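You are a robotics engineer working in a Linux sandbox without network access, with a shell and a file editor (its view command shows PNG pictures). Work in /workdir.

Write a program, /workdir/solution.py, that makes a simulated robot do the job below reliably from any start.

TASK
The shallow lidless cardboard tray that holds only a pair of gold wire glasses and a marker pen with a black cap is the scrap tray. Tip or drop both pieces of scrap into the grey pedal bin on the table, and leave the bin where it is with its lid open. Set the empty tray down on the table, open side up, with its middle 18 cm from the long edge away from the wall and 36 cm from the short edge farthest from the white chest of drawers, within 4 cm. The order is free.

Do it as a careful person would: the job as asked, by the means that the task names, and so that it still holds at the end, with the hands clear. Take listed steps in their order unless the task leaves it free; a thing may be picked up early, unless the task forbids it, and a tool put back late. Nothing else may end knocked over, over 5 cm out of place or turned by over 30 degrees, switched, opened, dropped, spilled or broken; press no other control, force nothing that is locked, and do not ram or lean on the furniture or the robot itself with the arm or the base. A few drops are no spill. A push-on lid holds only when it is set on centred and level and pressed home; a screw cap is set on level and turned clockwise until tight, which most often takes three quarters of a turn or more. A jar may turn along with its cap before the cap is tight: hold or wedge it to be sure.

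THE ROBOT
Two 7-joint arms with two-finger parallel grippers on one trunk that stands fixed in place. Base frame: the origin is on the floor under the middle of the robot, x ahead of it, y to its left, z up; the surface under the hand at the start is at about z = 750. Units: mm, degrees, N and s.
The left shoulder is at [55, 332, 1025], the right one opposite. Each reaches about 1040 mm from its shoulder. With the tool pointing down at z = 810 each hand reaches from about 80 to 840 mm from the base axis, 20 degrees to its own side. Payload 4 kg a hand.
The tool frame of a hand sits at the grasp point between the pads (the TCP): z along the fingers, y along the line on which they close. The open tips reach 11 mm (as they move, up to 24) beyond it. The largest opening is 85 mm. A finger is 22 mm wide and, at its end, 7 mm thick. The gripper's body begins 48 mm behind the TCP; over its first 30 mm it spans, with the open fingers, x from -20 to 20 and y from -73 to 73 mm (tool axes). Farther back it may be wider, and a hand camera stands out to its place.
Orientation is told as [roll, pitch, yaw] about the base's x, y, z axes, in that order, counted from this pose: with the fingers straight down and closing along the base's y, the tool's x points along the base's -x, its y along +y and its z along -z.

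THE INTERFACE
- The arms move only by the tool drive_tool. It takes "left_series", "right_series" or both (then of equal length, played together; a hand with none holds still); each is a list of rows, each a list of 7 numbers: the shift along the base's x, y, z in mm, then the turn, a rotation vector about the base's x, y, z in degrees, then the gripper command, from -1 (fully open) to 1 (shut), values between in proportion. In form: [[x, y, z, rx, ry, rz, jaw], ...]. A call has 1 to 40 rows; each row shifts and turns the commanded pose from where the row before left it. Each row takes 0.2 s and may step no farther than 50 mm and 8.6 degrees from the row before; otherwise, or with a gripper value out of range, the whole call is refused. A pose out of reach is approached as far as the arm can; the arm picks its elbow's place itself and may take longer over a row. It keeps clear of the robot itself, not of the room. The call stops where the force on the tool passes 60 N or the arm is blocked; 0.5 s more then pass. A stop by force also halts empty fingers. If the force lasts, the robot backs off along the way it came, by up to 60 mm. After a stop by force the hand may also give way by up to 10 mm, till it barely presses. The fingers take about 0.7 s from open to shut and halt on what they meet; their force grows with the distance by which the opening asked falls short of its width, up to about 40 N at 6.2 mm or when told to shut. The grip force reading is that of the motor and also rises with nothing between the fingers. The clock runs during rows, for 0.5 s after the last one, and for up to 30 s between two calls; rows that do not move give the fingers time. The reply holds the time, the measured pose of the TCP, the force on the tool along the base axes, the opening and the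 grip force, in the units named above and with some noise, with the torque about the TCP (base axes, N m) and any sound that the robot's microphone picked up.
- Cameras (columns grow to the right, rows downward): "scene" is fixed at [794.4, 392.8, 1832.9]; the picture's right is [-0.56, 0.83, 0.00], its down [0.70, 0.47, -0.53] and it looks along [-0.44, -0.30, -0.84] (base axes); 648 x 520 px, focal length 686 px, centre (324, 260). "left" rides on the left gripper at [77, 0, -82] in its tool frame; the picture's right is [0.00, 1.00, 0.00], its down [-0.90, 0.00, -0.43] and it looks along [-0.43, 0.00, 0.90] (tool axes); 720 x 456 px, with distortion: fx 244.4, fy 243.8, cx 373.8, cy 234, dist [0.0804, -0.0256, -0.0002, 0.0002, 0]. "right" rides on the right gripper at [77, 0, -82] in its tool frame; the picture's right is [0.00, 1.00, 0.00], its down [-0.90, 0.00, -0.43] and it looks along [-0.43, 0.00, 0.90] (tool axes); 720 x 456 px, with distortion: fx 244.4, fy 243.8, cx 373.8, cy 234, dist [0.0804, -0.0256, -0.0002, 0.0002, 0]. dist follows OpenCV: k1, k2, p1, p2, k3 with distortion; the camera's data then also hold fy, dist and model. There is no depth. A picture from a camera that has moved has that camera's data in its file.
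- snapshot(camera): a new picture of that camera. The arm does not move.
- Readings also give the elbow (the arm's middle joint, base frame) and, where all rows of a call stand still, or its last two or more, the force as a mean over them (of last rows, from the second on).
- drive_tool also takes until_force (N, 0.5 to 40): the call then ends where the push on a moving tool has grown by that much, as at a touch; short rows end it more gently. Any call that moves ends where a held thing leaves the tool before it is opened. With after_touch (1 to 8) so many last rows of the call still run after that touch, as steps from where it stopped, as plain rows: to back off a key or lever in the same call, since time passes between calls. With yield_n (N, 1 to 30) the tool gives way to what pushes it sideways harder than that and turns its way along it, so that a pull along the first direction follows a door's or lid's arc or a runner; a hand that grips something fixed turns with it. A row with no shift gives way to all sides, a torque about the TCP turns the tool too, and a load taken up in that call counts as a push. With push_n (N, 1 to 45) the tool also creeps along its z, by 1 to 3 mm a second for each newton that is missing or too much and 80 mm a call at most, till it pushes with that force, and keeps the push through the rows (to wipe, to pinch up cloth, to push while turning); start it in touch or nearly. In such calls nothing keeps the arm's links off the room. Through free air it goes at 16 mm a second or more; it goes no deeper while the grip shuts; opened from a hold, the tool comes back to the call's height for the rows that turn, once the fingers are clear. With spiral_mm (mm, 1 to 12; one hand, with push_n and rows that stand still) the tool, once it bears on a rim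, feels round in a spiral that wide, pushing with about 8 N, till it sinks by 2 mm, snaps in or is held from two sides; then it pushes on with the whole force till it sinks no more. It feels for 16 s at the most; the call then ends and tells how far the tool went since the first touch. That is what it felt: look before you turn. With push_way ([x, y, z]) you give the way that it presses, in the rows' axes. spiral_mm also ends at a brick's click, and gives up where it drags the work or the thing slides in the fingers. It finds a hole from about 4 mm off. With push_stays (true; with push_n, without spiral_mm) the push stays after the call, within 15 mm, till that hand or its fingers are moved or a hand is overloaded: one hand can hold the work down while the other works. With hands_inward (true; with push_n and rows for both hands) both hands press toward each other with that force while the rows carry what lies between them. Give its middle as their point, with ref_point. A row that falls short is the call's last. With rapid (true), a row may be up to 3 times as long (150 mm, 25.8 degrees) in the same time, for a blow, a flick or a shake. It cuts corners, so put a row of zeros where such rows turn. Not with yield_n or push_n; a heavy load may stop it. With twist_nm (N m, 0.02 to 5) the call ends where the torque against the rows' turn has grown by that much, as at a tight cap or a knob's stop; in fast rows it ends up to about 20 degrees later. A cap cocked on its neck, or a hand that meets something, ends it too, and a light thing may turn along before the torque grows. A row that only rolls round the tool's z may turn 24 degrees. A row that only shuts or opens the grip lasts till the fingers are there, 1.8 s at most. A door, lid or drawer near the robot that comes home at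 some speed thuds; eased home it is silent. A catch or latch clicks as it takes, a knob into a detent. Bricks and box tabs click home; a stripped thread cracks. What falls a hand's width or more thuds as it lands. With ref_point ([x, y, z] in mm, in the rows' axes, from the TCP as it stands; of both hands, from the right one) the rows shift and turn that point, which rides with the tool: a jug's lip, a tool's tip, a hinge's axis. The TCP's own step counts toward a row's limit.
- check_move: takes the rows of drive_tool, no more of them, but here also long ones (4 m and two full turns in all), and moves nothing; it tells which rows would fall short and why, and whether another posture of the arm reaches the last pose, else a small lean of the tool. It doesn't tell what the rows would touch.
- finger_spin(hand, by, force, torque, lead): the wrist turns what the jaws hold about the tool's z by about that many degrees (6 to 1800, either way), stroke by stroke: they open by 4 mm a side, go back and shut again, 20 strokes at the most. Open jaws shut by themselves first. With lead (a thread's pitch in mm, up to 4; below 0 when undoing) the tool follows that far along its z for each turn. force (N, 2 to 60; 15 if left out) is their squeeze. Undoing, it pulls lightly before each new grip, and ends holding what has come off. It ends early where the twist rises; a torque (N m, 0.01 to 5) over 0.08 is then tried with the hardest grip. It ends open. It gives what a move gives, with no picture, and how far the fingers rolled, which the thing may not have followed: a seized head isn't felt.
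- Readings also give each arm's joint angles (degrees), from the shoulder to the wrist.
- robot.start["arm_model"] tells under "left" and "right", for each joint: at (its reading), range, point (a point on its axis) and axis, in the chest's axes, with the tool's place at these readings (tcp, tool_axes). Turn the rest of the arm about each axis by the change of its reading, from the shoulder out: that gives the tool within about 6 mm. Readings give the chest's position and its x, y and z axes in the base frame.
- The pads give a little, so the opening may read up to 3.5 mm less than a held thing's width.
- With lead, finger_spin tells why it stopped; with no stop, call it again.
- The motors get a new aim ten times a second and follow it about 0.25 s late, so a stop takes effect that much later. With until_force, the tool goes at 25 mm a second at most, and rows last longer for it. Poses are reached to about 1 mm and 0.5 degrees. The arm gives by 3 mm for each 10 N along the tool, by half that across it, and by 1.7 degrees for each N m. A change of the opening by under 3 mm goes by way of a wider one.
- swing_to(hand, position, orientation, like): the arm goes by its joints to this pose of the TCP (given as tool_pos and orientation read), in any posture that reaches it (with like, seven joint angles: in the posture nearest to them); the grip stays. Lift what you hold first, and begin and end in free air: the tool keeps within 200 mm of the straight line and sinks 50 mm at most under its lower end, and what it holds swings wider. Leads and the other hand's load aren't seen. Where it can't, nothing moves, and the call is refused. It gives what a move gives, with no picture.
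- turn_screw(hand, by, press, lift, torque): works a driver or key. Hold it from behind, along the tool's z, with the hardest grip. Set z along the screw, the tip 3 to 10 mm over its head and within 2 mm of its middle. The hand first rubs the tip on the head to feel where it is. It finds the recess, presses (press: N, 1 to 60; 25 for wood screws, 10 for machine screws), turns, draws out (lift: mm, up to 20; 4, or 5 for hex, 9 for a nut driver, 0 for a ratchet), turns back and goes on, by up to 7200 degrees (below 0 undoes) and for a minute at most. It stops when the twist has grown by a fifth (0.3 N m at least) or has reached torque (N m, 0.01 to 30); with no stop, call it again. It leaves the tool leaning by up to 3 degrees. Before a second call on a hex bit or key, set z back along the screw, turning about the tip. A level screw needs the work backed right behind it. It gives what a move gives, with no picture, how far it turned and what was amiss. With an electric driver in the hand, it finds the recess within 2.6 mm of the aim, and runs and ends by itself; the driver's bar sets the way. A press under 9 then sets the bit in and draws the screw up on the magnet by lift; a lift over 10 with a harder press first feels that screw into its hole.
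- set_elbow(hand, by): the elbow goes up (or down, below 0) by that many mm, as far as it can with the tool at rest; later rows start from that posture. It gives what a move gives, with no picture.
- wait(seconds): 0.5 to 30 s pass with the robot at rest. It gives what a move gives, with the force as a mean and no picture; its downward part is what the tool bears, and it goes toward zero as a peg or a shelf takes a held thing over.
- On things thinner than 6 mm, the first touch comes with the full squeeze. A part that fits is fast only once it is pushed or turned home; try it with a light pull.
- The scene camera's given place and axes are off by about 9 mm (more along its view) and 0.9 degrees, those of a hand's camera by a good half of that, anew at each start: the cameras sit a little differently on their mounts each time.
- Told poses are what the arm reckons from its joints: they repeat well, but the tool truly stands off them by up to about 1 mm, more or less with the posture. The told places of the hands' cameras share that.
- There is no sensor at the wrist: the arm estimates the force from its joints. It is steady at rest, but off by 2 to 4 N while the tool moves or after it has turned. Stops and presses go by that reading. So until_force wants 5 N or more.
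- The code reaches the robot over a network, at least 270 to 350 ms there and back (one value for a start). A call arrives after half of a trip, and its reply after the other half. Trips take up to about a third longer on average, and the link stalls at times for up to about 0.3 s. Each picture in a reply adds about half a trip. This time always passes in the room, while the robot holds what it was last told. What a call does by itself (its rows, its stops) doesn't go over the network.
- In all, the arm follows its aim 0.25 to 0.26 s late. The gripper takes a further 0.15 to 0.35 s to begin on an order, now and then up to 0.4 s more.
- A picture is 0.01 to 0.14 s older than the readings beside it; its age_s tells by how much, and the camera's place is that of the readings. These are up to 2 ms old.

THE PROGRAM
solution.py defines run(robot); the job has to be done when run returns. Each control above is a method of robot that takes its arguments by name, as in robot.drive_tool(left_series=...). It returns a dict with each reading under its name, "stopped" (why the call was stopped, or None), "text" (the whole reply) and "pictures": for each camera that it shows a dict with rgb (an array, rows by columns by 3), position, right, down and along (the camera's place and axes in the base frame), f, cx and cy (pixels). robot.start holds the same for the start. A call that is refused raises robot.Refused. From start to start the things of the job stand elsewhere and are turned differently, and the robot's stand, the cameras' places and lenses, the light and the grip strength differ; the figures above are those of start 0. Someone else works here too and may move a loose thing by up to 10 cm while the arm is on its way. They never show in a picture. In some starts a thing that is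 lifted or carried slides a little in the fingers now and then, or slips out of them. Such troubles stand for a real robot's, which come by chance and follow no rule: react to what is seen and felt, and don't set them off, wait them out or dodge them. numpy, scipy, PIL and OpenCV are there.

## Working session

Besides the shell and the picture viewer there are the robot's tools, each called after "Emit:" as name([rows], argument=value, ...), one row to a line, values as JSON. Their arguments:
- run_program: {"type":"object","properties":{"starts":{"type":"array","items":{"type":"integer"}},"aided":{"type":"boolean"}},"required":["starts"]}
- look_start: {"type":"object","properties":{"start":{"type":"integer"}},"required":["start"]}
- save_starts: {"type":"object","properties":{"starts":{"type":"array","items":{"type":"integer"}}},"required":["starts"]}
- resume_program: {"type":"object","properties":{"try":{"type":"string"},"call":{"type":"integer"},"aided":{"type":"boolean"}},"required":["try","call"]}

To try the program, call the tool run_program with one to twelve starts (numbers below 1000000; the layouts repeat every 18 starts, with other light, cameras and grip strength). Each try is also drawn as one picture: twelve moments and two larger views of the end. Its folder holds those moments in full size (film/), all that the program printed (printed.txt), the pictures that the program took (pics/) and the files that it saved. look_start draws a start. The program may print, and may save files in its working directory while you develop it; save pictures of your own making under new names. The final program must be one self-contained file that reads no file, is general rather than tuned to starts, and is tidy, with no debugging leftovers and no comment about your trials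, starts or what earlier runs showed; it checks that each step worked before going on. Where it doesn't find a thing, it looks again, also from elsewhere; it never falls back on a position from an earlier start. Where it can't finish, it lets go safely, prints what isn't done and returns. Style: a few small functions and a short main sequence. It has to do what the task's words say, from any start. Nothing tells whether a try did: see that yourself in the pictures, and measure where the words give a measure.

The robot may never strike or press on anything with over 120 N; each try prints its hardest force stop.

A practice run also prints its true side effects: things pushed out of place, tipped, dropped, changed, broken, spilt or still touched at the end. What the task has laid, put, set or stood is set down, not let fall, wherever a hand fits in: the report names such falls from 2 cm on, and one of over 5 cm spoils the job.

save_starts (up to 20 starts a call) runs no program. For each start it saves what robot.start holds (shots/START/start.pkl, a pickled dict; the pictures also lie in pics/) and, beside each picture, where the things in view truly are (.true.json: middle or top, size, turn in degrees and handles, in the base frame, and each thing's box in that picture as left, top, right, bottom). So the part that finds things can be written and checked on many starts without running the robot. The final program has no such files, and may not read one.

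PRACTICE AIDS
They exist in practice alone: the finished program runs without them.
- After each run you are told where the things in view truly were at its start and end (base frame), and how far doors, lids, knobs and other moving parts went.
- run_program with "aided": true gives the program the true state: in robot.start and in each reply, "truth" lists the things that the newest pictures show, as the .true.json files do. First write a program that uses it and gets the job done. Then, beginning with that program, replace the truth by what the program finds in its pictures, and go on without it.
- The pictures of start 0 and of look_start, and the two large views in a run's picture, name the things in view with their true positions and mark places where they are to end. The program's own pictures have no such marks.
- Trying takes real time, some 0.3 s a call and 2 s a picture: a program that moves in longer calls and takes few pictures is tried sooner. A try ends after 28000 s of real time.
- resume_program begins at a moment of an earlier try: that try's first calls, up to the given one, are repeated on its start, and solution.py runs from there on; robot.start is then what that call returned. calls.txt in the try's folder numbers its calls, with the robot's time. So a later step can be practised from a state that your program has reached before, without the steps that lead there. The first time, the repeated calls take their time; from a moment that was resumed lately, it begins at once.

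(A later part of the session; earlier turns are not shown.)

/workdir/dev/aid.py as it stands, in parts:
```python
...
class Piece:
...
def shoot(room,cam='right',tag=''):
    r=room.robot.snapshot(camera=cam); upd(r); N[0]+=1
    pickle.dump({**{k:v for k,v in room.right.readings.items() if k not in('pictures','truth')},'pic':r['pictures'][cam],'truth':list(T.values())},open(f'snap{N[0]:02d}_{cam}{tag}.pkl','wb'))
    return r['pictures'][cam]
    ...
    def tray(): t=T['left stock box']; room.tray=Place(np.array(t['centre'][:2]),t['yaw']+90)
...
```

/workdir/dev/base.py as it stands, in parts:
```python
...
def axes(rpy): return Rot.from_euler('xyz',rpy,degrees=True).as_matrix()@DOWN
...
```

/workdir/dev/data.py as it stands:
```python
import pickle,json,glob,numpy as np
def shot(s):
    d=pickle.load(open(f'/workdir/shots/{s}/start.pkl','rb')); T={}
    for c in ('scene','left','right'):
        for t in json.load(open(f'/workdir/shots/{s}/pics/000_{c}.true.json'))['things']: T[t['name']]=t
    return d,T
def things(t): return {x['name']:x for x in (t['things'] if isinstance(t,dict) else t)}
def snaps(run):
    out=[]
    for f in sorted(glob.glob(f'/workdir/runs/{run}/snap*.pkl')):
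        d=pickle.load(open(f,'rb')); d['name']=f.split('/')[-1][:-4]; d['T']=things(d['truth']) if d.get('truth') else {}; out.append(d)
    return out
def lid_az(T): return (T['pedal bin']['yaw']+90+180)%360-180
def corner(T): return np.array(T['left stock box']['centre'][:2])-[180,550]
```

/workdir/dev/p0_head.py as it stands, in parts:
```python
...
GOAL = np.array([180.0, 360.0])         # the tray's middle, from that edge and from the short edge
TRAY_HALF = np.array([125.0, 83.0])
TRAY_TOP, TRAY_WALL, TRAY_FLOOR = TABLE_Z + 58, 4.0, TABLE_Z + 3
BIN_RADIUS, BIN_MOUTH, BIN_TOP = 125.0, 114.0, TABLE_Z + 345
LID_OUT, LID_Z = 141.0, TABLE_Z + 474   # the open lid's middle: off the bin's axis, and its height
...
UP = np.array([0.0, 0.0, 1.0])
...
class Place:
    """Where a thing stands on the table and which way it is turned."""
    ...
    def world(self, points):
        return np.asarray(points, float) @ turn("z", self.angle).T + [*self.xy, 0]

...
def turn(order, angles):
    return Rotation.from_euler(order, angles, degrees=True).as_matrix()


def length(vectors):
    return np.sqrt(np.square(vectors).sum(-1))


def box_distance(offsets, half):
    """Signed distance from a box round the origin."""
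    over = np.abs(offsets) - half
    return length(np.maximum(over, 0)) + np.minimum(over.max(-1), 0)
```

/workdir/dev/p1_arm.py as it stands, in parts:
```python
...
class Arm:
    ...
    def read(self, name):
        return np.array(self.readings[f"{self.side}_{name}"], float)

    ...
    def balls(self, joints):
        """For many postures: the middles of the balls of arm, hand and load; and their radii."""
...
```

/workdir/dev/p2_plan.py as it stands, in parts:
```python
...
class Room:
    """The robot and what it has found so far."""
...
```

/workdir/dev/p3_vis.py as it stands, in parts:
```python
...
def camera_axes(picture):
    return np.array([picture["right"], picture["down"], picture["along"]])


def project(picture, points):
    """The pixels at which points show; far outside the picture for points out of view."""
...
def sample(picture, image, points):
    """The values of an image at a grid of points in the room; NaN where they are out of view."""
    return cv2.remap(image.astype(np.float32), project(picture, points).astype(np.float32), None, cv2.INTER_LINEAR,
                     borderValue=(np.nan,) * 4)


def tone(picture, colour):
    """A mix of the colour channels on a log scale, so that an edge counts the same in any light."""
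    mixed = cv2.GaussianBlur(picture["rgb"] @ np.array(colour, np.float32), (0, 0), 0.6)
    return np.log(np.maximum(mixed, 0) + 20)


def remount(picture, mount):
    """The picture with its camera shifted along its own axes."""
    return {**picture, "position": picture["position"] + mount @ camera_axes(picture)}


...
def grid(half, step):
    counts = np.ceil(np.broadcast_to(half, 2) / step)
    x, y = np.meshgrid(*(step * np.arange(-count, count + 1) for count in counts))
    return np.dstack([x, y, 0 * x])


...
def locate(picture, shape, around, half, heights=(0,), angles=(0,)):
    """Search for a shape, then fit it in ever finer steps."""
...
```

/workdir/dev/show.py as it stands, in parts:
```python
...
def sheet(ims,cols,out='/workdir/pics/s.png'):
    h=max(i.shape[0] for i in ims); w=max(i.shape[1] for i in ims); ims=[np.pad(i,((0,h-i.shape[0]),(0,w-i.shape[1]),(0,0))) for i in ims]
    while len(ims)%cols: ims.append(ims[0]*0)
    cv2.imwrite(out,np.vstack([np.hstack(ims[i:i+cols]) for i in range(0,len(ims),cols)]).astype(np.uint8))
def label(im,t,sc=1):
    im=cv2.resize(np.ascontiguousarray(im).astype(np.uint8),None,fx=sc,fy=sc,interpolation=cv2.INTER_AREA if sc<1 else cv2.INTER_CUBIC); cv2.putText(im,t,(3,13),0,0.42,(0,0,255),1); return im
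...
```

```bash
cd /workdir; cat > dev/t_pc.py <<'E'
import sys,time; sys.path.insert(0,'dev')
from data import *; from show import *
exec(''.join(open(f'dev/{f}.py').read() for f in ('p0_head','p3_vis')))
np.set_printoptions(precision=1,suppress=True,linewidth=200); ims=[]
M=pickle.load(open('dev/mounts.pkl','rb'))
for run in sorted(glob.glob('runs/006_*')):
    if (run,'band') not in M: continue
    A=snaps(run[5:]); m=M[run,'band']; o=f'{run[14:]} {m}'
    for key,sh,z,nm,off,n in (('tray',GLASSES_SHAPE,775,'gold wire glasses',0,180),('hovergl',GLASSES_SHAPE,775,'gold wire glasses',0,180),('tray',MARKER_SHAPE,763,'marker pen',[0.2,4.5],360),('hovermar',MARKER_SHAPE,763,'marker pen',[0.2,4.5],360)):
        s=[x for x in A if key in x['name']][0]; p=remount(s['pic'],m); T=s['T']; c=np.array(T['left stock box']['centre'][:2])
        g=locate(p,sh,Place(c,0.3,z),TRAY_HALF-15,angles=range(0,n,5)); o+=f' | {g.score:.2f} {g.xy-T[nm]["centre"][:2]-off} {g.angle:.0f}'
        if 'hov' in key:
            ims.append(label(np.nan_to_num(sample(p,p['rgb'],g.world(grid((80,40),0.5)+g.z*UP)))[:,:,::-1],run[14:]))
    print(o)
sheet(ims[0::2]+ims[1::2],5)
E
python dev/t_pc.py | sed -E 's/ +/ /g'
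```

```text
19 [ 4.4 -2.3 -11.7] | 0.47 [3.2 0.4] 90 | 0.43 [ 3.2 -0.8] 90 | 0.83 [ 1.9 -1.4] 90 | 0.77 [ 3.1 -48. ] 270
22 [ 1.3 -2.3 0.3] | 0.49 [2. 0.4] 90 | 0.40 [0.6 1.7] 89 | 0.86 [1.9 0. ] 92 | 0.77 [ 1.1 -46. ] 270
23 [-1.5 0.8 4.3] | 0.52 [0.6 0.4] 90 | 0.44 [0.3 0.3] 89 | 0.83 [ 0.3 -0. ] 92 | 0.82 [ 0.3 -3.4] 92
28 [1. 4.9 0.7] | 0.56 [3.2 0.4] 90 | 0.42 [1.9 0.4] 88 | 0.83 [2.9 0. ] 92 | 0.83 [ 2.9 -4. ] 92
29 [-1.2 3.7 -5.2] | 0.45 [3.2 0.4] 90 | 0.35 [4.4 1.6] 93 | 0.81 [ 2.4 -1.1] 92 | 0.76 [ 4.1 -46.4] 271
31 [-3.6 -2.7 -5.1] | 0.43 [0.6 0.4] 90 | 0.40 [0.6 0.5] 90 | 0.74 [-2.3 -0.9] 96 | 0.75 [ 1.1 -46.6] 270
32 [8.4 1.7 9.3] | 0.49 [-0.7 -0.6] 90 | 0.42 [-1.7 0.4] 89 | 0.83 [-2.3 -1.8] 92 | 0.76 [ -0.9 -48. ] 270
33 [ 2.3 -0.8 -2. ] | 0.52 [3.2 0.4] 90 | 0.45 [3.2 0.4] 89 | 0.84 [ 2.9 -1.4] 92 | 0.76 [ 2.1 -46. ] 270
34 [ 0.6 -5.2 9.1] | 0.53 [0.6 1.4] 90 | 0.46 [-0.7 1.5] 88 | 0.83 [ 0.3 -2. ] 92 | 0.82 [ 0.3 -4. ] 91
35 [ 0. 0.9 11.3] | 0.43 [0.6 0.4] 91 | 0.36 [-0.4 0.2] 89 | 0.82 [-0.3 -0.8] 92 | 0.76 [ 1.1 -48. ] 270
```

View /workdir/pics/s.png

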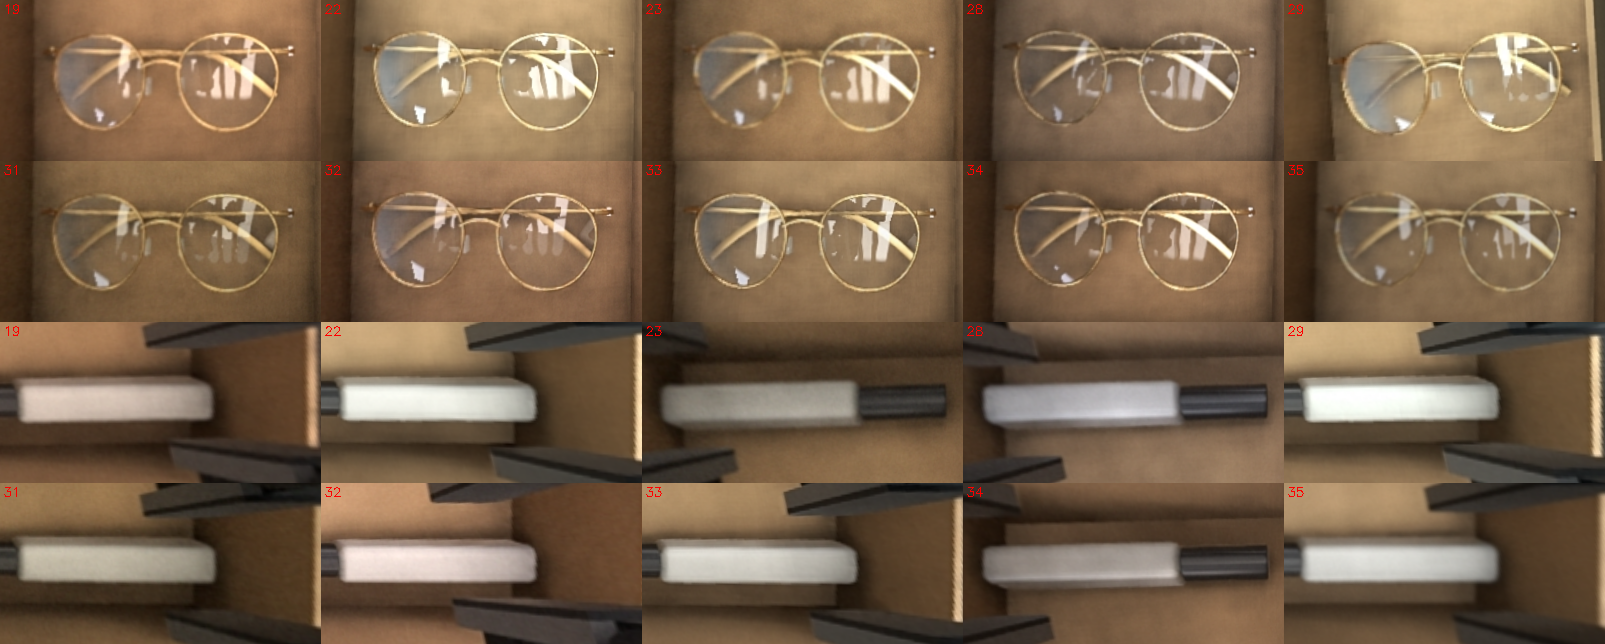

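```bash
cd /workdir; python - <<'E'
import re,glob,numpy as np
for f in sorted(glob.glob('runs/006*/log.txt')):
    o=f[14:16]
    for l in open(f):
        if l.startswith('drive r') and 'heard' not in l:
            v=[float(x) for x in re.findall(r'-?\d+\.\d*',l)]
            if len(v)==21 and 870<v[3]<885 and v[11]>10:
                k=12 if v[10]>30 else 15; o+=f' | w {v[10]} truth-tcp {v[k]-v[1]:.1f} {v[k+1]-v[2]:.1f} {v[k+2]-v[3]:.1f}'
    print(o)
E
```

```text
19 | w 47.6 truth-tcp 0.6 35.8 -9.2
20
22 | w 47.5 truth-tcp 0.4 35.3 -9.4 | w 18.1 truth-tcp 0.1 -0.3 -15.5
23 | w 47.6 truth-tcp 0.5 36.0 -9.0 | w 17.9 truth-tcp 0.1 0.4 -16.2 | w 17.9 truth-tcp -0.3 0.5 -17.7
27
28 | w 48.0 truth-tcp 0.3 34.8 -9.9
29 | w 48.6 truth-tcp 0.2 -33.6 -9.7
31 | w 47.6 truth-tcp 0.1 32.3 -9.5
32 | w 47.6 truth-tcp 0.3 34.1 -9.2 | w 18.0 truth-tcp 0.9 -13.5 -15.6
33 | w 47.5 truth-tcp -0.1 35.9 -8.0 | w 18.0 truth-tcp -0.1 0.7 -15.3 | w 17.6 truth-tcp 0.5 2.7 17.8
34 | w 47.5 truth-tcp 0.5 33.7 -10.3
35 | w 47.5 truth-tcp -0.1 34.4 -9.0 | w 17.9 truth-tcp -0.2 1.4 -16.2
```

```bash
cd /workdir; cat > dev/t_ba.py <<'E'
import sys,time; sys.path.insert(0,'dev')
from data import *; from show import *
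from scipy.optimize import least_squares
exec(''.join(open(f'dev/{f}.py').read() for f in ('p0_head','p3_vis')))
np.set_printoptions(precision=1,suppress=True,linewidth=200)
M=pickle.load(open('dev/mounts.pkl','rb'))
def cam(p,m):
    A=camera_axes(p); B=Rotation.from_rotvec(m[3:6],degrees=True).as_matrix().T@A
    return {**p,'position':p['position']+m[:3]@A+m[7:10],'right':B[0],'down':B[1],'along':B[2],'f':p['f']*(1+m[6]/100),'fy':p['fy']*(1+m[6]/100),'cx':p['cx']+m[10],'cy':p['cy']+m[11]}
pts=[];nr=[]
for ax in (0,1):
    for sg in (-1,1):
        for t in np.linspace(-.9,.9,25):
            q=np.zeros(3); q[ax]=sg*(TRAY_HALF[ax]-2); q[1-ax]=t*TRAY_HALF[1-ax]; q[2]=808; n=np.zeros(3); n[ax]=sg; pts.append(q); nr.append(n)
pts=np.array(pts); nr=np.array(nr); d=np.arange(-6,6.01,0.1)
for run in sorted(glob.glob('runs/006_*')):
    if (run,'band') not in M: continue
    m0=np.r_[M[run,'band'],np.zeros(9)]; obs=[]
    for s in snaps(run[5:]):
        if not any(k in s['name'] for k in ('cal','tray','goal','hover','end')): continue
        T=s['T']['left stock box']
        if T['yaw']!=-90: continue
        W=pts+[*T['centre'][:2],0]; p=cam(s['pic'],m0); v=sample(p,tone(p,GREY),W[:,None]+d[None,:,None]*nr[:,None]); ok=np.isfinite(v).all(1)
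        v=cv2.GaussianBlur(np.nan_to_num(v),(61,1),10); k=v.argmax(1); ok&=(v.max(1)-np.maximum(v[:,0],v[:,-1])>0.15)
        P=W+d[k][:,None]*nr; obs.append((s['pic'],W[ok],nr[ok],project(p,P[ok])))
    def res(m):
        o=[]
        for p,W,n,u in obs:
            q=cam(p,m); a=project(q,W); t=project(q,W+np.cross(n,UP))-a; t/=length(t)[:,None]+1e-9; e=u-a; o.append(e[:,0]*t[:,1]-e[:,1]*t[:,0])
        return np.concatenate(o)
    print(run[14:],len(obs))
    for name,idx in (('6dof',range(6)),('+f',range(7)),('+base',range(10))):
        idx=list(idx)
        def f(x): m=np.zeros(12); m[idx]=x; return res(m)
        r=least_squares(f,m0[idx],loss='cauchy',f_scale=0.5,diff_step=None); print('  ',name,r.x,f'{np.median(np.abs(r.fun)):.2f}')
E
python dev/t_ba.py | sed -E 's/ +/ /g'
```

```text
19 7
 6dof [ 1.6 -4.9 -12.4 -0.4 0.4 -0.4] 0.49
 +f [ 1.6 -5.1 -12.1 -0.5 0.4 -0.4 -0.2] 0.49
 +base [ 2.6 -4.6 -12.5 -0.4 0.5 -0.4 -0.2 -1.2 -0.1 -0.4] 0.26
22 10
 6dof [ 1.7 -1.5 0. 0.1 -0.2 -0.1] 0.31
 +f [ 1.7 -1.4 -0.2 0.1 -0.2 -0.1 0.1] 0.31
 +base [ 2. -2.2 0.3 0.1 -0.2 -0.1 0.1 -0.3 -0.2 0.6] 0.28
23 12
 6dof [-1.2 1.4 4.2 0.2 0.1 -0. ] 0.49
 +f [-1.2 1.3 4.4 0.2 0.1 -0. -0.1] 0.49
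 +base [-3.2 1.4 4.6 0.2 0.3 0. -0. 1.4 0.5 0.3] 0.31
28 10
 6dof [-1.2 4.7 -0. 0. 0.2 -0.2] 0.66
 +f [-1.1 4.3 1. -0.1 0.2 -0.3 -0.5] 0.65
 +base [ 0.7 2.8 -0.6 -0.4 0.1 -0.1 0.2 -1.9 -0.4 -0.1] 0.36
29 10
 6dof [-2.7 3.8 -5.8 0.1 0.1 0.1] 0.48
 +f [-2.5 3.7 -5.2 0.1 0. 0.1 -0.3] 0.48
 +base [-0.8 2.8 -7.1 -0.2 -0.1 0.1 -0. -1.2 -0.3 -1.1] 0.27
31 7
 6dof [-3.4 -1.8 -5.1 0.3 0. 0. ] 0.45
 +f [-3.2 -2.3 -4.2 0.2 0. -0. -0.5] 0.44
 +base [-3.8 -1. -4.4 0.3 0. 0. -0.2 0.5 0.8 0.1] 0.30
32 10
 6dof [10.7 0.1 9.4 -0.2 -0.2 -0.2] 0.94
 +f [ 9.9 -1.8 4.6 -0.7 0.1 -0.1 2.3] 0.84
 +base [ 7.5 1.4 8.7 -0.1 0.1 -0.2 0.2 2.8 0.9 -0.2] 0.33
33 16
 6dof [-1.4 -0.3 -2.3 0.2 0.4 0. ] 0.48
 +f [-1.4 -0.3 -2.5 0.2 0.4 0. 0.1] 0.47
 +base [ 1.2 -0.3 0.4 0.2 0.1 -0.1 0.1 -1.3 1.1 2.6] 0.34
34 10
 6dof [ 0. -6. 9. -0.1 0.3 -0.4] 0.48
 +f [-0.1 -6.8 7.6 -0.3 0.4 -0.4 0.7] 0.50
 +base [-0.6 -4.3 8.3 0.1 0.3 -0.4 0.2 1.1 0.8 -0.6] 0.31
35 10
 6dof [ 1. -1.2 10.7 -0.4 -0. 0.1] 0.63
 +f [ 0.8 -0.8 10. -0.3 0. 0.1 0.5] 0.59
 +base [-0.9 -0.6 10.3 -0.3 0.1 0.1 0.3 1.7 0.4 0.1] 0.32
```

```bash
cd /workdir; cat > dev/p3_vis.py <<'E'
# ---------------------------------------------------------------- shapes in pictures

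def camera_axes(picture):
    return np.array([picture["right"], picture["down"], picture["along"]])


def remount(picture, mount):
    """The picture with its camera shifted along its own axes."""
    return {**picture, "position": picture["position"] + mount @ camera_axes(picture)}


def reframe(picture, origin, axes):
    """The picture with its camera told in another frame."""
    turned = dict(zip(("right", "down", "along"), camera_axes(picture) @ axes))
    return {**picture, **turned, "position": (picture["position"] - origin) @ axes}


def project(picture, points):
    """The pixels at which points show; far outside the picture for points out of view."""
    local = (points - picture["position"]) @ camera_axes(picture).T
    flat = local[..., :2] / np.maximum(local[..., 2:], 1e-3)
    radial = np.square(flat).sum(-1, keepdims=True)
    k1, k2 = picture.get("dist", (0, 0))[:2]
    pixels = flat * (1 + k1 * radial + k2 * radial ** 2) * [picture["f"], picture.get("fy", picture["f"])]
    return np.where(radial < 3.5, pixels + [picture["cx"], picture["cy"]], -1e4)


def sample(picture, image, points):
    """The values of an image at a grid of points in the room; NaN where they are out of view."""
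    pixels = project(picture, points).astype(np.float32)
    return cv2.remap(image.astype(np.float32), pixels, None, cv2.INTER_LINEAR, borderValue=(np.nan,) * 4)


def tone(picture, colour):
    """A mix of the colour channels on a log scale, so that an edge counts the same in any light."""
    return np.log(cv2.GaussianBlur(picture["rgb"] @ np.array(colour, np.float32), (0, 0), 0.6) + 20)


def slopes(image, blur=1.0):
    """The gradient as complex numbers: real along the columns, imaginary along the rows."""
    rows, columns = np.gradient(cv2.GaussianBlur(image.astype(np.float32), (0, 0), blur), axis=(0, 1))
    return np.nan_to_num(columns + 1j * rows)


def planes(field):
    return np.dstack([field.real, field.imag]).astype(np.float32)


def edges(image):
    """Where the image gets brighter, and which way: of length near 1 at any clear edge."""
    slope = slopes(image)
    return slope / np.hypot(np.abs(slope), 0.04)


def borders(image):
    """Where the colour changes either way, with twice the angle of the normal."""
    field = np.square(slopes(image)).sum(-1)
    return field / (np.abs(field) + 0.04 ** 2)


def ridges(image):
    """Thin bright lines, with twice the angle of the normal."""
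    slope = slopes(image, 0.9)
    down, across = np.gradient(slope)
    bend = -(across + 1j * down)
    strength = np.maximum(np.abs(bend) - across.real - down.imag - np.abs(slope), 0)
    field = np.exp(1j * np.angle(bend)) * strength / np.hypot(strength, 0.025)
    field = cv2.GaussianBlur(planes(field), (0, 0), 1.0) @ [1, 1j]
    return field / np.hypot(np.abs(field), 0.25)


def grid(half, step):
    counts = np.ceil(np.broadcast_to(half, 2) / step)
    x, y = np.meshgrid(*(step * np.arange(-count, count + 1) for count in counts))
    return np.dstack([x, y, 0 * x])


def patch(points, grain, middle, half):
    return np.clip(0.5 - box_distance(points - middle, half) / grain, 0, 1)


def disc(points, grain, middle, radius):
    return np.clip(0.5 - (length(points - middle) - radius) / grain, 0, 1)


@dataclass
class Shape:
    """How a flat outline looks."""
    paint: callable     # its brightness at points round its middle, drawn with a given grain
    radius: float
    feature: callable   # what shows of it in a picture
    colour: tuple       # the mix of red, green and blue in which it stands out
    grain: tuple        # mm a pixel, for the search and for the last fit


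RED, GREY, BLUE, RGB = (1, 0, 0), (0.3, 0.5, 0.2), (0, 0, 1), np.eye(3)
CORNER_SHAPE = Shape(lambda p, g: -patch(p, g, 1000 - GOAL, 1000), 400, edges, RED, (8, 3))
TRAY_SHAPE = Shape(lambda p, g: patch(p, g, 0, TRAY_HALF) - 0.6 * patch(p, g, 0, TRAY_HALF - TRAY_WALL),
                   160, edges, GREY, (3, 1))
MOUTH_SHAPE = Shape(lambda p, g: disc(p, 14, 0, 118), 140, borders, RGB, (4, 3))
LID_SHAPE = Shape(lambda p, g: disc(p, g, 0, BIN_RADIUS), 140, borders, RGB, (5, 5))
GLASSES_SHAPE = Shape(lambda p, g: disc(np.abs(p), g, (33.5, 0), 24.3), 66, ridges, GREY, (1.3, 1))
MARKER_SHAPE = Shape(lambda p, g: patch(p, g, (-21, 0), (48.5, 9.5)) - patch(p, g, (48, 0), (21, 8.5)),
                     76, edges, BLUE, (2, 1))


def match(picture, shape, around, half, grain, heights=(0,), angles=(0,)):
    """Lay a shape over the picture as seen from above, within `half` of a place, at heights and
    angles counted from it. Give the best fit."""
    stencil = grid(shape.radius, grain)
    rim = len(stencil) // 2
    points = around.world(grid(np.add(half, rim * grain), grain))
    image = tone(picture, shape.colour)
    fields = {z: planes(shape.feature(sample(picture, image, points + z * UP))) for z in np.add(around.z, heights)}
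    fits = []
    for angle in angles:
        ideal = slopes(shape.paint((stencil @ turn("z", angle))[..., :2], grain))
        if shape.feature is not edges:
            ideal *= np.exp(1j * np.angle(ideal))
        ideal = planes(ideal / np.abs(ideal).sum())
        for z, field in fields.items():
            _, score, _, (column, row) = cv2.minMaxLoc(cv2.matchTemplate(field, ideal, cv2.TM_CCORR))
            fits.append(Place(points[row + rim, column + rim, :2], around.angle + angle, z, score))
    return max(fits, key=lambda fit: fit.score)


def locate(picture, shape, around, half, heights=(0,), angles=(0,)):
    """Search for a shape, then fit it in ever finer steps."""
    place = match(picture, shape, around, half, shape.grain[0], heights, angles)
    for share, grain in zip((0.5, 0.25, 0.125), np.geomspace(*shape.grain, 3)):
        finer = [share * (v[1] - v[0]) * np.arange(-2, 3) if len(v) > 1 else [0] for v in (heights, angles)]
        place = match(picture, shape, place, 5 * grain, grain, *finer)
    return place


def solve_mount(pictures, trays):
    """The shift of the camera that makes its views of the tray agree, and how far they still differ."""
    system = np.vstack([np.hstack([-camera_axes(picture).T, np.eye(3)[:, :2]]) for picture in pictures])
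    seen = np.concatenate([[*tray.xy, tray.z - TRAY_TOP] for tray in trays])
    values = np.linalg.lstsq(system, seen, rcond=None)[0]
    return values[:3], np.abs(system @ values - seen).max()


def lid_fit(picture, mouth, angle):
    """How well the outline of an open lid fits at one side of the bin's mouth."""
    middle = Place(mouth.xy, angle).world([LID_OUT, 0, LID_Z])
    upright = reframe(picture, middle, turn("ZY", [angle, 94]))
    return match(upright, LID_SHAPE, Place(np.zeros(2), 0, 0), 10, LID_SHAPE.grain[0]).score


E
cat >> dev/data.py <<'E'
def start(run):
    d=pickle.load(open(f'/workdir/runs/{run}/start.pkl','rb')); return d,things(d['truth'])
E
cat > dev/t_bin.py <<'E'
import sys,time; sys.path.insert(0,'dev')
from data import *; from show import *
exec(''.join(open(f'dev/{f}.py').read() for f in ('p0_head','p3_vis')))
np.set_printoptions(precision=0,suppress=True,linewidth=200); ims=[]
AZ=np.arange(-180,180,4)
def rep(sc,az):
    d=(AZ-az+180)%360-180; return f'{d[sc.argmax()]:.0f} {sc[abs(d)<10].max():.2f}/{sc[abs(d)>25].max():.2f}'
for run in sorted(glob.glob('runs/006_*')):
    d,T=start(run[5:]); A=snaps(run[5:]); c=np.array(T['pedal bin']['centre'][:2]); az=lid_az(T); o=f'{run[14:]} {az:.0f}'; tot=[]; t=time.time()
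    for k,p in enumerate([d['pictures']['scene'],d['pictures']['left'],A[1]['pic']]):
        m=locate(p,MOUTH_SHAPE,Place(np.array([550,150.]),0,BIN_TOP),(300,450)); o+=f' | {m.score:.2f} {m.xy-c}'
        if length(m.xy-c)>50: m=Place(c,0)
        sc=np.array([lid_fit(p,m,a) for a in AZ]); tot.append(sc); o+=' '+rep(sc,az)
    print(o,'||',rep(sum(tot),az),f'{time.time()-t:.0f}s')
E
python dev/t_bin.py | sed -E 's/\. / /g; s/ +/ /g'
```

```text
19 -50 | 0.52 [ 19 -13.] 6 0.40/0.30 | 0.34 [2 5.] -98 0.00/0.07 | 0.43 [-1 14.] -6 0.40/0.33 || 2 0.61/0.52 2s
20 97 | 0.81 [18 -3.] 3 0.49/0.45 | 0.22 [-154 74.] 123 0.00/0.06 | 0.78 [-2 9.] -1 0.29/0.25 || -1 0.78/0.43 2s
22 -85 | 0.78 [13 12.] -3 0.51/0.13 | 0.40 [ 1 -4.] -147 0.02/0.10 | 0.30 [ 1 -12.] 1 0.39/0.24 || -3 0.91/0.29 1s
23 -26 | 0.87 [22 5.] -82 0.13/0.45 | 0.31 [ 2 12.] 126 0.00/0.10 | 0.88 [0 0.] -86 0.09/0.37 || -86 0.19/0.81 1s
27 101 | 0.51 [-2 15.] -109 0.09/0.15 | 0.32 [-7 0.] -113 0.00/0.07 | 0.67 [-2 -4.] 143 0.21/0.34 || 43 0.28/0.41 2s
28 -24 | 0.40 [-3 -2.] -4 0.34/0.19 | 0.36 [5 6.] 120 0.00/0.11 | 0.77 [-4 2.] 4 0.58/0.35 || 4 0.88/0.46 2s
29 96 | 0.79 [ 6 -25.] -164 0.39/0.40 | 0.39 [ 3 -8.] 132 -0.00/0.11 | 0.70 [ 2 -4.] 148 0.21/0.22 || 0 0.59/0.57 2s
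31 107 | 0.72 [-5 -4.] -171 0.30/0.48 | 0.28 [8 3.] 133 0.05/0.08 | 0.71 [3 8.] -3 0.26/0.22 || -3 0.59/0.45 2s
32 150 | 0.75 [ 7 -2.] -2 0.36/0.31 | 0.40 [-6 -3.] 114 0.00/0.05 | 0.61 [ 2 15.] 6 0.39/0.36 || 2 0.72/0.59 2s
33 -79 | 0.58 [-11 -7.] 3 0.57/0.43 | 0.40 [ 2 -3.] -65 0.03/0.10 | 0.37 [ 5 -8.] -5 0.39/0.21 || 3 0.80/0.61 2s
34 70 | 0.72 [-9 2.] -106 0.36/0.43 | 0.55 [-2 -9.] 46 0.01/0.11 | 0.68 [-1 -6.] -2 0.25/0.21 || 2 0.61/0.45 2s
35 -17 | 0.37 [ 147 -310.] 1 0.63/0.16 | 0.37 [1 9.] -83 0.00/0.05 | 0.84 [ 4 -2.] -59 0.29/0.36 || -3 0.87/0.47 2s
```

```bash
cd /workdir; cat > dev/t_lidshow.py <<'E'
import sys,time; sys.path.insert(0,'dev')
from data import *; from show import *
exec(''.join(open(f'dev/{f}.py').read() for f in ('p0_head','p3_vis')))
ims=[]
for run in sorted(glob.glob('runs/006_*')):
    d,T=start(run[5:]); A=snaps(run[5:]); c=np.array(T['pedal bin']['centre'][:2]); az=lid_az(T)
    for k,p in enumerate([d['pictures']['scene'],A[1]['pic']]):
        m=locate(p,MOUTH_SHAPE,Place(c,0,BIN_TOP),50); t=np.radians(np.arange(0,360,10)); ring=np.c_[np.cos(t),np.sin(t),0*t]*125
        L=Place(m.xy,az).world([LID_OUT,0,LID_Z])+ring@turn('ZY',[az,94]).T
        u=project(p,np.vstack([L,ring+[*m.xy,BIN_TOP]])); mid=(u.min(0)+u.max(0))/2; s=240/np.ptp(u,axis=0).max()
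        im=cv2.warpAffine(p['rgb'][:,:,::-1],np.array([[s,0,135-s*mid[0]],[0,s,135-s*mid[1]]]),(270,270),flags=cv2.INTER_CUBIC)
        for q in (u-mid)*s+135: cv2.circle(im,tuple(q.round().astype(int)),1,(0,255,0),-1)
        ims.append(label(im,f'{run[14:]} {az}'))
sheet(ims,6)
E
python dev/t_lidshow.py
```

```text
(no output)
```

View /workdir/pics/s.png

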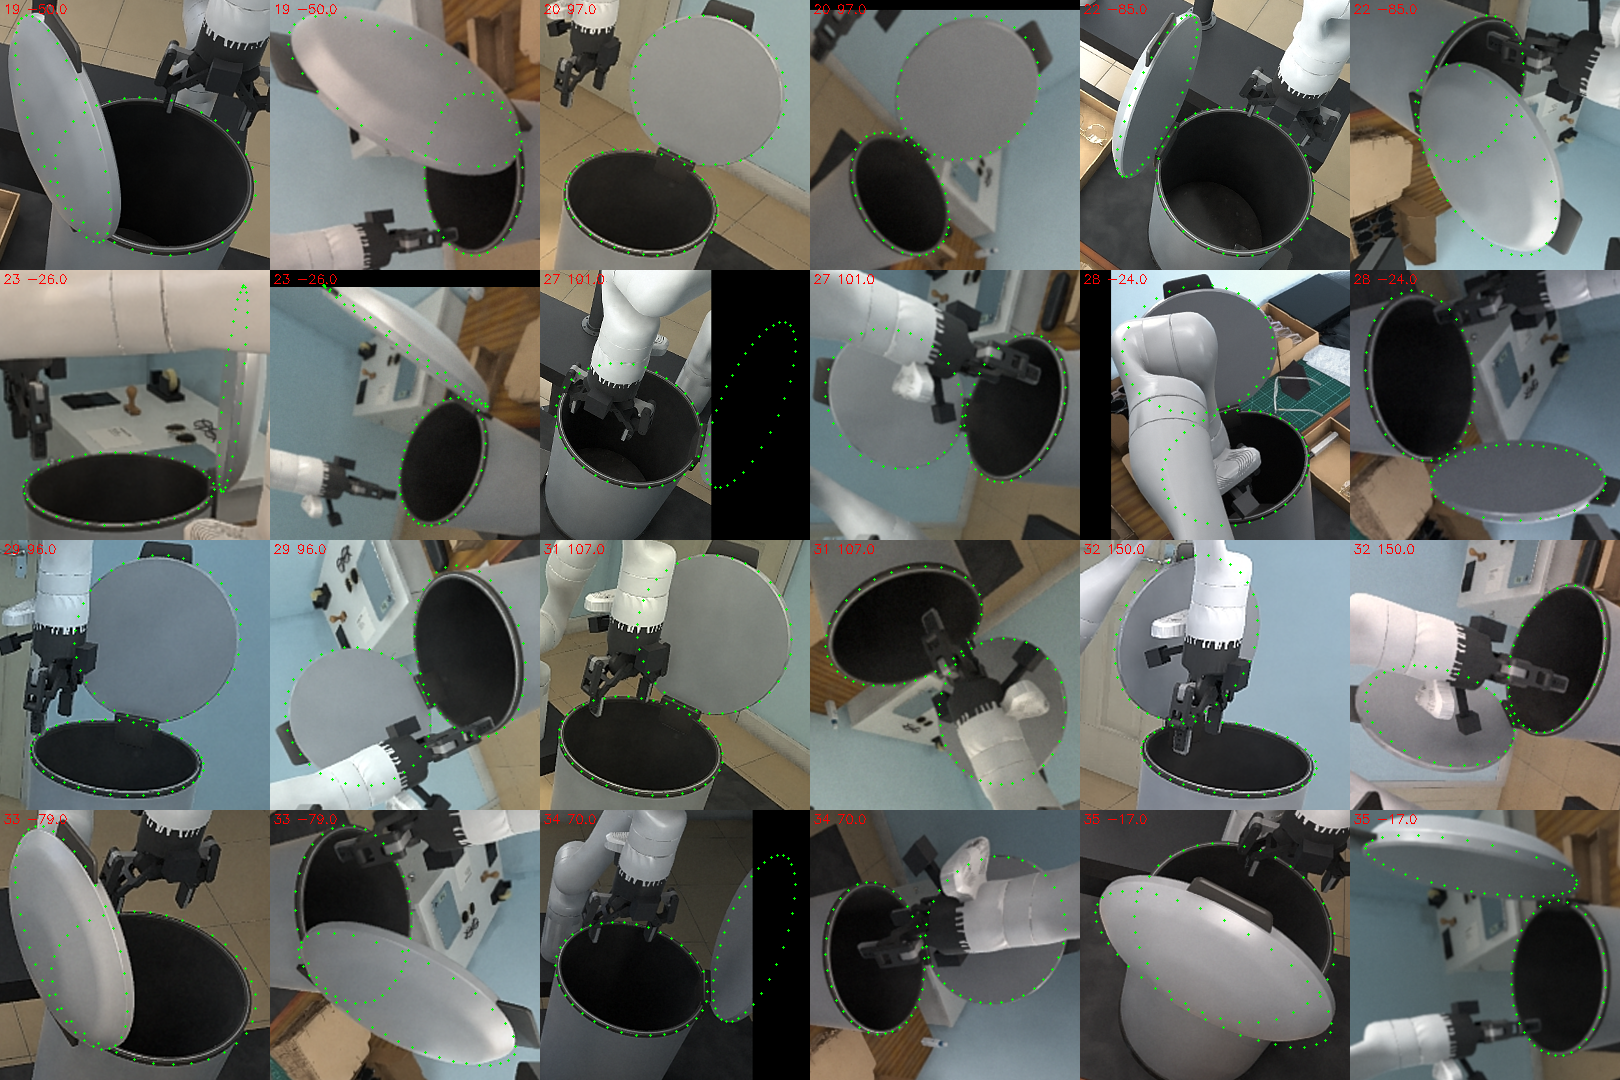

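```bash
cd /workdir; python - <<'E'
p=open('dev/p3_vis.py').read()
p=p[:p.index('def lid_fit')]+'''def hidden(room, picture, points):
    """Which points an arm hides from a picture's camera."""
    rays = points - picture["position"]
    covered = np.zeros(rays.shape[:-1], bool)
    for arm in (room.left, room.right):
        middles, radii = arm.balls(arm.read("joint angles")[None])
        middles = middles[0] - picture["position"]
        along = rays @ middles.T / length(rays)[..., None]
        crossed = length(middles) ** 2 - along ** 2 < (radii + 10) ** 2
        covered |= (crossed & (along > 60) & (along < length(rays)[..., None] + 30)).any(-1)
    return covered


def lid_votes(room, picture, mouth):
    """For each side of the bin's mouth: how much of a lid standing there shows the grey of the bin's wall."""
    def colours(points):
        values = sample(picture, tone(picture, RGB), points)
        return np.where(hidden(room, picture, points)[..., None], np.nan, values)

    sides = [Place(mouth.xy, angle) for angle in LID_SIDES]
    wall = np.array([side.world([(BIN_RADIUS, 0, BIN_TOP - down) for down in range(40, 280, 20)]) for side in sides])
    facing = length(wall[:, 0, :2] - picture["position"][:2]) < length(mouth.xy - picture["position"][:2]) - 60
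    wall = colours(wall)[facing].reshape(-1, 3)
    if np.isfinite(wall[:, 0]).sum() < 30:
        return np.zeros(len(sides))
    face = [(LID_OUT + 5 + 0.07 * z, y, LID_Z + z) for y, z, _ in grid(120, 10).reshape(-1, 3) if 70 < np.hypot(y, z) < 123]
    unlike = colours(np.array([side.world(face) for side in sides])) - np.nanmedian(wall, 0)
    grey = np.exp(-np.square(unlike.std(-1) / HUE)) * (unlike.mean(-1) > -0.6)
    return np.nan_to_num(grey - 0.5).mean(1)


LID_SIDES = np.arange(-180, 180, 3)
HUE=0.05
'''
open('dev/p3_vis.py','w').write(p)
E
cat >> dev/data.py <<'E'
class FakeRobot:
    Refused=KeyError
    def __init__(s,d): s.start=d
E
cat > dev/t_bin.py <<'E'
import sys,time; sys.path.insert(0,'dev')
from data import *; from show import *
exec(''.join(open(f'dev/{f}.py').read() for f in ('p0_head','p1_arm','p2_plan','p3_vis')))
np.set_printoptions(precision=0,suppress=True,linewidth=200); ims=[]
AZ=LID_SIDES; HUE=float(sys.argv[1])
def rep(sc,az):
    d=(AZ-az+180)%360-180; return f'{d[sc.argmax()]:.0f} {sc[abs(d)<10].max()*100:.0f}/{sc[abs(d)>25].max()*100:.0f}'
for run in sorted(glob.glob('runs/006_*')):
    d,T=start(run[5:]); A=snaps(run[5:]); c=np.array(T['pedal bin']['centre'][:2]); az=lid_az(T); o=f'{run[14:]} {az:.0f}'; tot=[]; t=time.time(); room=Room(FakeRobot(d))
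    for k,s in enumerate([{'pic':d['pictures']['scene']}]+A[:4]):
        room.right.readings.update(s); p=s['pic']
        m=locate(p,MOUTH_SHAPE,Place(c,0,BIN_TOP),50)
        sc=lid_votes(room,p,m); tot.append(sc); o+=' | '+rep(sc,az)
    print(o,'||',rep(tot[0]+tot[2],az),'||',rep(sum(tot),az),f'{time.time()-t:.0f}s')
E
for h in 0.04 0.07; do python dev/t_bin.py $h; echo; done
```

```text
19 -50 | 2 45/35 | 11 38/38 | -1 40/36 | -1 41/37 | 2 42/35 || 2 85/43 || 2 207/121 1s
20 97 | 2 46/12 | -1 29/10 | -1 30/10 | -1 30/9 | 2 46/12 || 2 75/15 || 2 176/40 1s
22 -85 | 31 25/30 | 85 24/26 | 88 15/15 | 1 16/15 | 28 23/27 || -5 38/30 || -2 97/82 1s
23 -26 | 92 2/8 | 5 45/19 | 5 43/9 | 5 44/9 | -4 31/9 || 5 43/14 || -4 158/51 1s
27 101 | -155 2/26 | -2 18/11 | -2 22/10 || -2 23/9 || -2 41/20 0s
28 -24 | -3 22/2 | 3 22/15 | 3 30/7 | 3 30/7 | 0 45/15 || -3 50/5 || 0 146/42 1s
29 96 | 0 36/23 | 0 29/17 | 0 26/14 | 0 41/21 | 0 47/15 || 0 63/37 || 0 180/90 1s
31 107 | 1 30/21 | -68 3/4 | -68 2/5 | 1 35/19 | 1 49/21 || 1 33/20 || 1 119/56 1s
32 150 | -3 11/4 | 15 5/3 | 12 14/11 | -3 31/21 | -3 43/10 || 0 22/7 || -3 100/41 1s
33 -79 | -23 41/44 | 1 31/25 | -5 18/15 | -2 18/16 | -23 41/44 || -5 58/47 || -2 141/98 0s
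34 70 | -175 22/26 | -58 7/9 | -1 14/5 | -1 49/19 | -172 23/30 || -1 36/12 || -1 114/40 0s
35 -17 | -40 36/37 | -4 45/10 | -7 40/17 | -4 41/17 | -43 38/40 || -4 76/51 || -4 199/114 0s

19 -50 | 2 48/40 | 71 44/45 | -1 46/43 | -1 47/43 | 2 47/40 || 2 94/56 || 2 232/149 0s
20 97 | 2 49/28 | -1 42/27 | -1 43/28 | -1 43/28 | 2 49/28 || 2 90/46 || -1 222/112 1s
22 -85 | 31 40/42 | 7 30/28 | -53 19/20 | -47 21/22 | 31 38/41 || -2 58/48 || -2 145/124 1s
23 -26 | 92 3/12 | 5 48/28 | 5 47/20 | 5 47/20 | -7 31/12 || 5 47/28 || -4 171/88 0s
27 101 | -155 2/30 | 55 19/20 | 1 24/23 || -2 25/24 || 55 44/44 0s
28 -24 | -3 23/9 | 3 25/21 | 3 31/17 | 3 31/19 | 0 48/21 || -3 52/17 || 0 153/72 0s
29 96 | 0 38/31 | 0 31/26 | 0 27/26 | 0 43/30 | 0 49/32 || 0 66/55 || 0 188/143 0s
31 107 | -17 33/33 | -92 3/13 | -80 3/13 | 1 37/34 | 1 50/33 || -17 35/35 || 1 123/95 0s
32 150 | 69 12/16 | -126 6/12 | 12 15/13 | -3 36/27 | -3 47/29 || 0 25/20 || -3 112/73 0s
33 -79 | -23 46/48 | 1 34/28 | -5 20/20 | 58 20/20 | -47 45/48 || -5 66/58 || -2 162/133 0s
34 70 | -175 24/33 | -61 8/19 | -55 15/18 | -1 50/32 | -172 24/35 || -1 38/26 || -1 119/82 0s
35 -17 | -52 43/43 | -4 48/23 | -1 46/25 | 2 46/26 | -1 44/44 || -1 89/64 || -1 227/147 0s
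```

```bash
cd /workdir; cat > dev/t_bin2.py <<'E'
import sys,time; sys.path.insert(0,'dev')
from data import *; from show import *
src=''.join(open(f'dev/{f}.py').read() for f in ('p0_head','p1_arm','p2_plan','p3_vis'))
src=src.replace("grid(120, 10).reshape(-1, 3) if 70 < np.hypot(y, z) < 123]","G]").replace("    grey = np.exp(-np","    return unlike\n    grey = np.exp(-np").replace("return np.zeros(len(sides))","return np.full((len(sides),len(G),3),np.nan)")
exec(src); G=grid(160,8).reshape(-1,3); r=length(G); AZ=LID_SIDES; D=[]
for run in sorted(glob.glob('runs/006_*')):
    d,T=start(run[5:]); A=snaps(run[5:]); c=np.array(T['pedal bin']['centre'][:2]); az=lid_az(T); room=Room(FakeRobot(d)); U=[]
    for k,s in enumerate([{'pic':d['pictures']['scene']}]+A[:4]):
        room.right.readings.update(s); p=s['pic']; U.append(lid_votes(room,p,locate(p,MOUTH_SHAPE,Place(c,0,BIN_TOP),50)))
    D.append((az,U))
tab=(abs(G[:,0])<26)&(G[:,1]>130)&(G[:,1]<146); inner=(r>70)&(r<122); outer=(r>133)&(r<150)&~((abs(G[:,0])<45)&(G[:,1]>0))&(G[:,1]>-100)
for hue in (0.025,0.04):
  for wo in (0,0.4,0.8):
    for wt in (0,0.2,0.4):
        ms=[];es=[];ef=[]
        for az,U in D:
            S=[]
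            for u in U:
                g=np.nan_to_num(np.exp(-np.square(u.std(-1)/hue))*(u.mean(-1)>-0.6)-0.5)
                dk=np.nan_to_num(np.clip(-u.mean(-1)/0.4,0,1)*np.exp(-np.square(u.std(-1)/0.08))-0.3)
                S.append(g[:,inner].mean(1)-wo*g[:,outer].mean(1)+wt*dk[:,tab].mean(1))
            d=(AZ-az+180)%360-180
            for sc in (S[0]+S[1],S[0]+S[2]): ms.append(sc[abs(d)<10].max()-sc[abs(d)>25].max()); es.append(d[sc.argmax()])
            ef.append(d[sum(S).argmax()])
        print(hue,wo,wt,np.sort(np.array(ms)*100).round()[[0,1,2,3,5,12]],np.abs(es).max(),np.abs(ef).max())
E
python dev/t_bin2.py
```

```text
0.025 0 0 [-11.  -5.  11.  11.  17.  24.] 85.0 85.0
0.025 0 0.2 [-24. -19.   6.  13.  21.  30.] 79.0 79.0
0.025 0 0.4 [-38. -33. -11.   2.  17.  33.] 79.0 79.0
0.025 0.4 0 [-7. -2.  8. 12. 16. 32.] 76.0 76.0
0.025 0.4 0.2 [-21. -16.   9.  11.  20.  37.] 76.0 76.0
0.025 0.4 0.4 [-35. -30.  -6.   4.  24.  38.] 76.0 76.0
0.025 0.8 0 [-4. -1. -1. 13. 18. 36.] 20.0 17.0
0.025 0.8 0.2 [-15. -11.  -2.  17.  20.  37.] 76.0 76.0
0.025 0.8 0.4 [-29. -25.   1.   4.  18.  36.] 76.0 76.0
0.04 0 0 [-3.  5.  7. 13. 13. 25.] 28.0 5.0
0.04 0 0.2 [-8. -5.  8.  9. 19. 27.] 76.0 70.0
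0.04 0 0.4 [-22. -19.  -6.   3.  17.  33.] 76.0 70.0
0.04 0.4 0 [ 4.  5.  8. 11. 17. 27.] 17.0 8.0
0.04 0.4 0.2 [-9. -5.  8. 15. 19. 34.] 76.0 67.0
0.04 0.4 0.4 [-23. -19.   3.  11.  18.  29.] 76.0 67.0
0.04 0.8 0 [-8.  4.  8. 10. 12. 38.] 17.0 17.0
0.04 0.8 0.2 [-7. -5. -2.  8. 21. 38.] 67.0 17.0
0.04 0.8 0.4 [-21. -17.  -3.   4.  16.  35.] 67.0 67.0
```

```bash
cd /workdir; python - <<'E'
s=open('dev/t_bin2.py').read()
s=s.replace("exec(src);","""src+='''
def lid_fit(picture, mouth, angle):
    middle = Place(mouth.xy, angle).world([LID_OUT+4, 0, LID_Z])
    upright = reframe(picture, middle, turn("ZY", [angle, 94]))
    return match(upright, LID_SHAPE, Place(np.zeros(2), 0, 0), 10, LID_SHAPE.grain[0]).score
'''
exec(src);""")
s=s.replace("U.append(lid_votes(room,p,locate(p,MOUTH_SHAPE,Place(c,0,BIN_TOP),50)))","m=locate(p,MOUTH_SHAPE,Place(c,0,BIN_TOP),50); U.append((lid_votes(room,p,m),np.array([lid_fit(p,m,a) for a in AZ])))")
s=s.replace("for u in U","for u,e in U").replace("wt*dk[:,tab].mean(1)","wt*e*(g[:,inner].mean(1)+0.5)").replace("(0.025,0.04)","(0.04,0.05)").replace("(0,0.4,0.8)","(0,0.4)").replace("(0,0.2,0.4)","(0.5,1,2,100)").replace("S.append(g","S.append((g").replace("+0.5))\n","+0.5))/(1+wt/2))\n")
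open('dev/t_bin2.py','w').write(s)
E
python dev/t_bin2.py
```

```text
0.04 0 0.5 [ 2.  9. 10. 18. 22. 27.] 14.0 4.0
0.04 0 1 [ 0.  7. 17. 22. 24. 34.] 14.0 5.0
0.04 0 2 [-2.  4. 17. 21. 28. 42.] 55.0 5.0
0.04 0 100 [-20.  -9.  -8.   0.  33.  58.] 79.0 52.0
0.04 0.4 0.5 [ 8.  8. 17. 18. 18. 35.] 17.0 8.0
0.04 0.4 1 [ 5. 10. 13. 18. 25. 42.] 17.0 8.0
0.04 0.4 2 [ 1.  8. 12. 16. 32. 48.] 17.0 8.0
0.04 0.4 100 [-20.  -8.  -8.  -0.  33.  58.] 79.0 52.0
0.05 0 0.5 [-1.  5. 11. 18. 20. 25.] 55.0 4.0
0.05 0 1 [-3.  3. 19. 20. 23. 33.] 55.0 5.0
0.05 0 2 [-5. -0. 15. 20. 28. 43.] 55.0 52.0
0.05 0 100 [-23. -11. -10.  -2.  31.  59.] 79.0 79.0
0.05 0.4 0.5 [ 4.  7. 12. 16. 23. 32.] 17.0 8.0
0.05 0.4 1 [ 1.  8.  9. 17. 26. 39.] 17.0 8.0
0.05 0.4 2 [-2.  3. 11. 14. 29. 46.] 55.0 8.0
0.05 0.4 100 [-23. -11. -10.  -2.  31.  59.] 79.0 79.0
```

```bash
cd /workdir; cat > dev/t_start.py <<'E'
import sys,time; sys.path.insert(0,'dev')
from data import *; from show import *
exec(''.join(open(f'dev/{f}.py').read() for f in ('p0_head','p1_arm','p2_plan','p3_vis')))
np.set_printoptions(precision=0,suppress=True,linewidth=200); M=pickle.load(open('dev/mounts.pkl','rb'))
def test(p,c):
    t=time.time(); k=locate(p,CORNER_SHAPE,Place(np.array([570,-270.]),1),300,angles=range(-30,31,3)); t1=time.time()
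    tr=locate(p,TRAY_SHAPE,Place(c+[-20,100],1,TRAY_TOP),(120,560),(-10,0,10),range(-90,90,3))
    return f' | {k.score:.2f} {k.xy-c+[0,190]} {k.angle:.1f} tray {tr.score:.2f} {tr.xy-c} {tr.angle:.0f}'
for s in (1,2,3,6,7,8,12):
    d,T=shot(s); print(s,test(d['pictures']['right'],np.array(T['left stock box']['centre'][:2])))
for run in sorted(glob.glob('runs/006_*')):
    d,T=start(run[5:]); c=np.array(T['left stock box']['centre'][:2]); t=time.time(); o=run[14:]+test(d['pictures']['right'],c)
    for s in snaps(run[5:]):
        if 'end' in s['name']: o+=test(remount(s['pic'],M[run,'band']),c)
    print(o,f'{time.time()-t:.0f}s')
E
python dev/t_start.py | sed -E 's/\.([] ])/\1/g; s/ +/ /g'
```

```text
1 | 0.68 [ 9 -1] -0.1 tray 0.78 [11 -4] -0
2 | 0.57 [-23 300] -0.1 tray 0.53 [-10 -8] -1
3 | 0.70 [ 5 -12] -0.1 tray 0.68 [ 4 -11] 0
6 | 0.56 [-13 -2] -0.1 tray 0.58 [-9 -4] -0
7 | 0.62 [-5 11] 1.0 tray 0.64 [-0 -2] 0
8 | 0.60 [-5 -2] 0.2 tray 0.65 [ 1 -6] -0
12 | 0.58 [1 9] 0.6 tray 0.74 [-3 3] 0
19 | 0.72 [9 2] -0.5 tray 0.67 [10 -7] -1 | 0.55 [4 4] -0.1 tray 0.89 [ 2 -191] -2 4s
20 | 0.58 [-18 309] 0.6 tray 0.41 [-3 -1] -0 2s
22 | 0.70 [1 1] -0.1 tray 0.72 [ 2 -3] -0 | 0.32 [ 281 -290] -2.8 tray 0.91 [ 0 -188] -0 4s
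23 | 0.70 [-3 0] -0.1 tray 0.63 [-5 -1] -0 | 0.29 [ 288 -274] -11.0 tray 0.84 [ -1 -191] -0 4s
27 | 0.60 [5 8] 0.2 tray 0.73 [4 0] -0 2s
28 | 0.70 [-3 3] -0.1 tray 0.68 [-4 -2] -0 | 0.34 [ 299 -232] -10.6 tray 0.86 [ 2 -190] -0 4s
29 | 0.68 [-7 7] 0.6 tray 0.62 [-3 0] -0 | 0.29 [ 275 -276] -3.1 tray 0.89 [ 0 -189] 0 3s
31 | 0.64 [-4 6] 0.6 tray 0.58 [3 1] -0 | 0.40 [-9 11] 3.2 tray 0.87 [ 0 -190] -1 4s
32 | 0.64 [-8 -9] 0.2 tray 0.62 [ -7 -10] -0 | 0.22 [ 301 -199] -11.0 tray 0.87 [ -5 -190] 0 3s
33 | 0.68 [-1 -1] 0.6 tray 0.66 [ 2 -4] 0 | 0.28 [ 290 -299] -10.6 tray 0.87 [ 1 -189] 0 3s
34 | 0.61 [-0 -5] -0.5 tray 0.77 [ 1 -4] -0 | 0.37 [329 -28] -6.1 tray 0.84 [ -1 -190] -0 3s
35 | 0.53 [-9 -3] 0.2 tray 0.74 [-9 -0] -0 | 0.24 [ 306 -164] -9.5 tray 0.87 [ -2 -189] -0 4s
```

```bash
cd /workdir; python - <<'E'
import sys; sys.path.insert(0,'dev')
from data import *; from show import *
ims=[label(start('006_start20')[0]['pictures']['right']['rgb'][:,:,::-1],'20',.6)]
for s in (19,22,31,32,34): ims.append(label(snaps(f'006_start{s}')[-1]['pic']['rgb'][:,:,::-1],str(s),.6)); print(snaps(f'006_start{s}')[-1]['pic']['position'])
sheet(ims,3)
E
```

```text
[ 440.9 -215.5 1176.4]
[ 451.2 -270.4 1178.1]
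[ 483.1 -276.4 1176.3]
[ 471.2 -250.9 1175.9]
[ 370.7 -202.3 1175.6]
```

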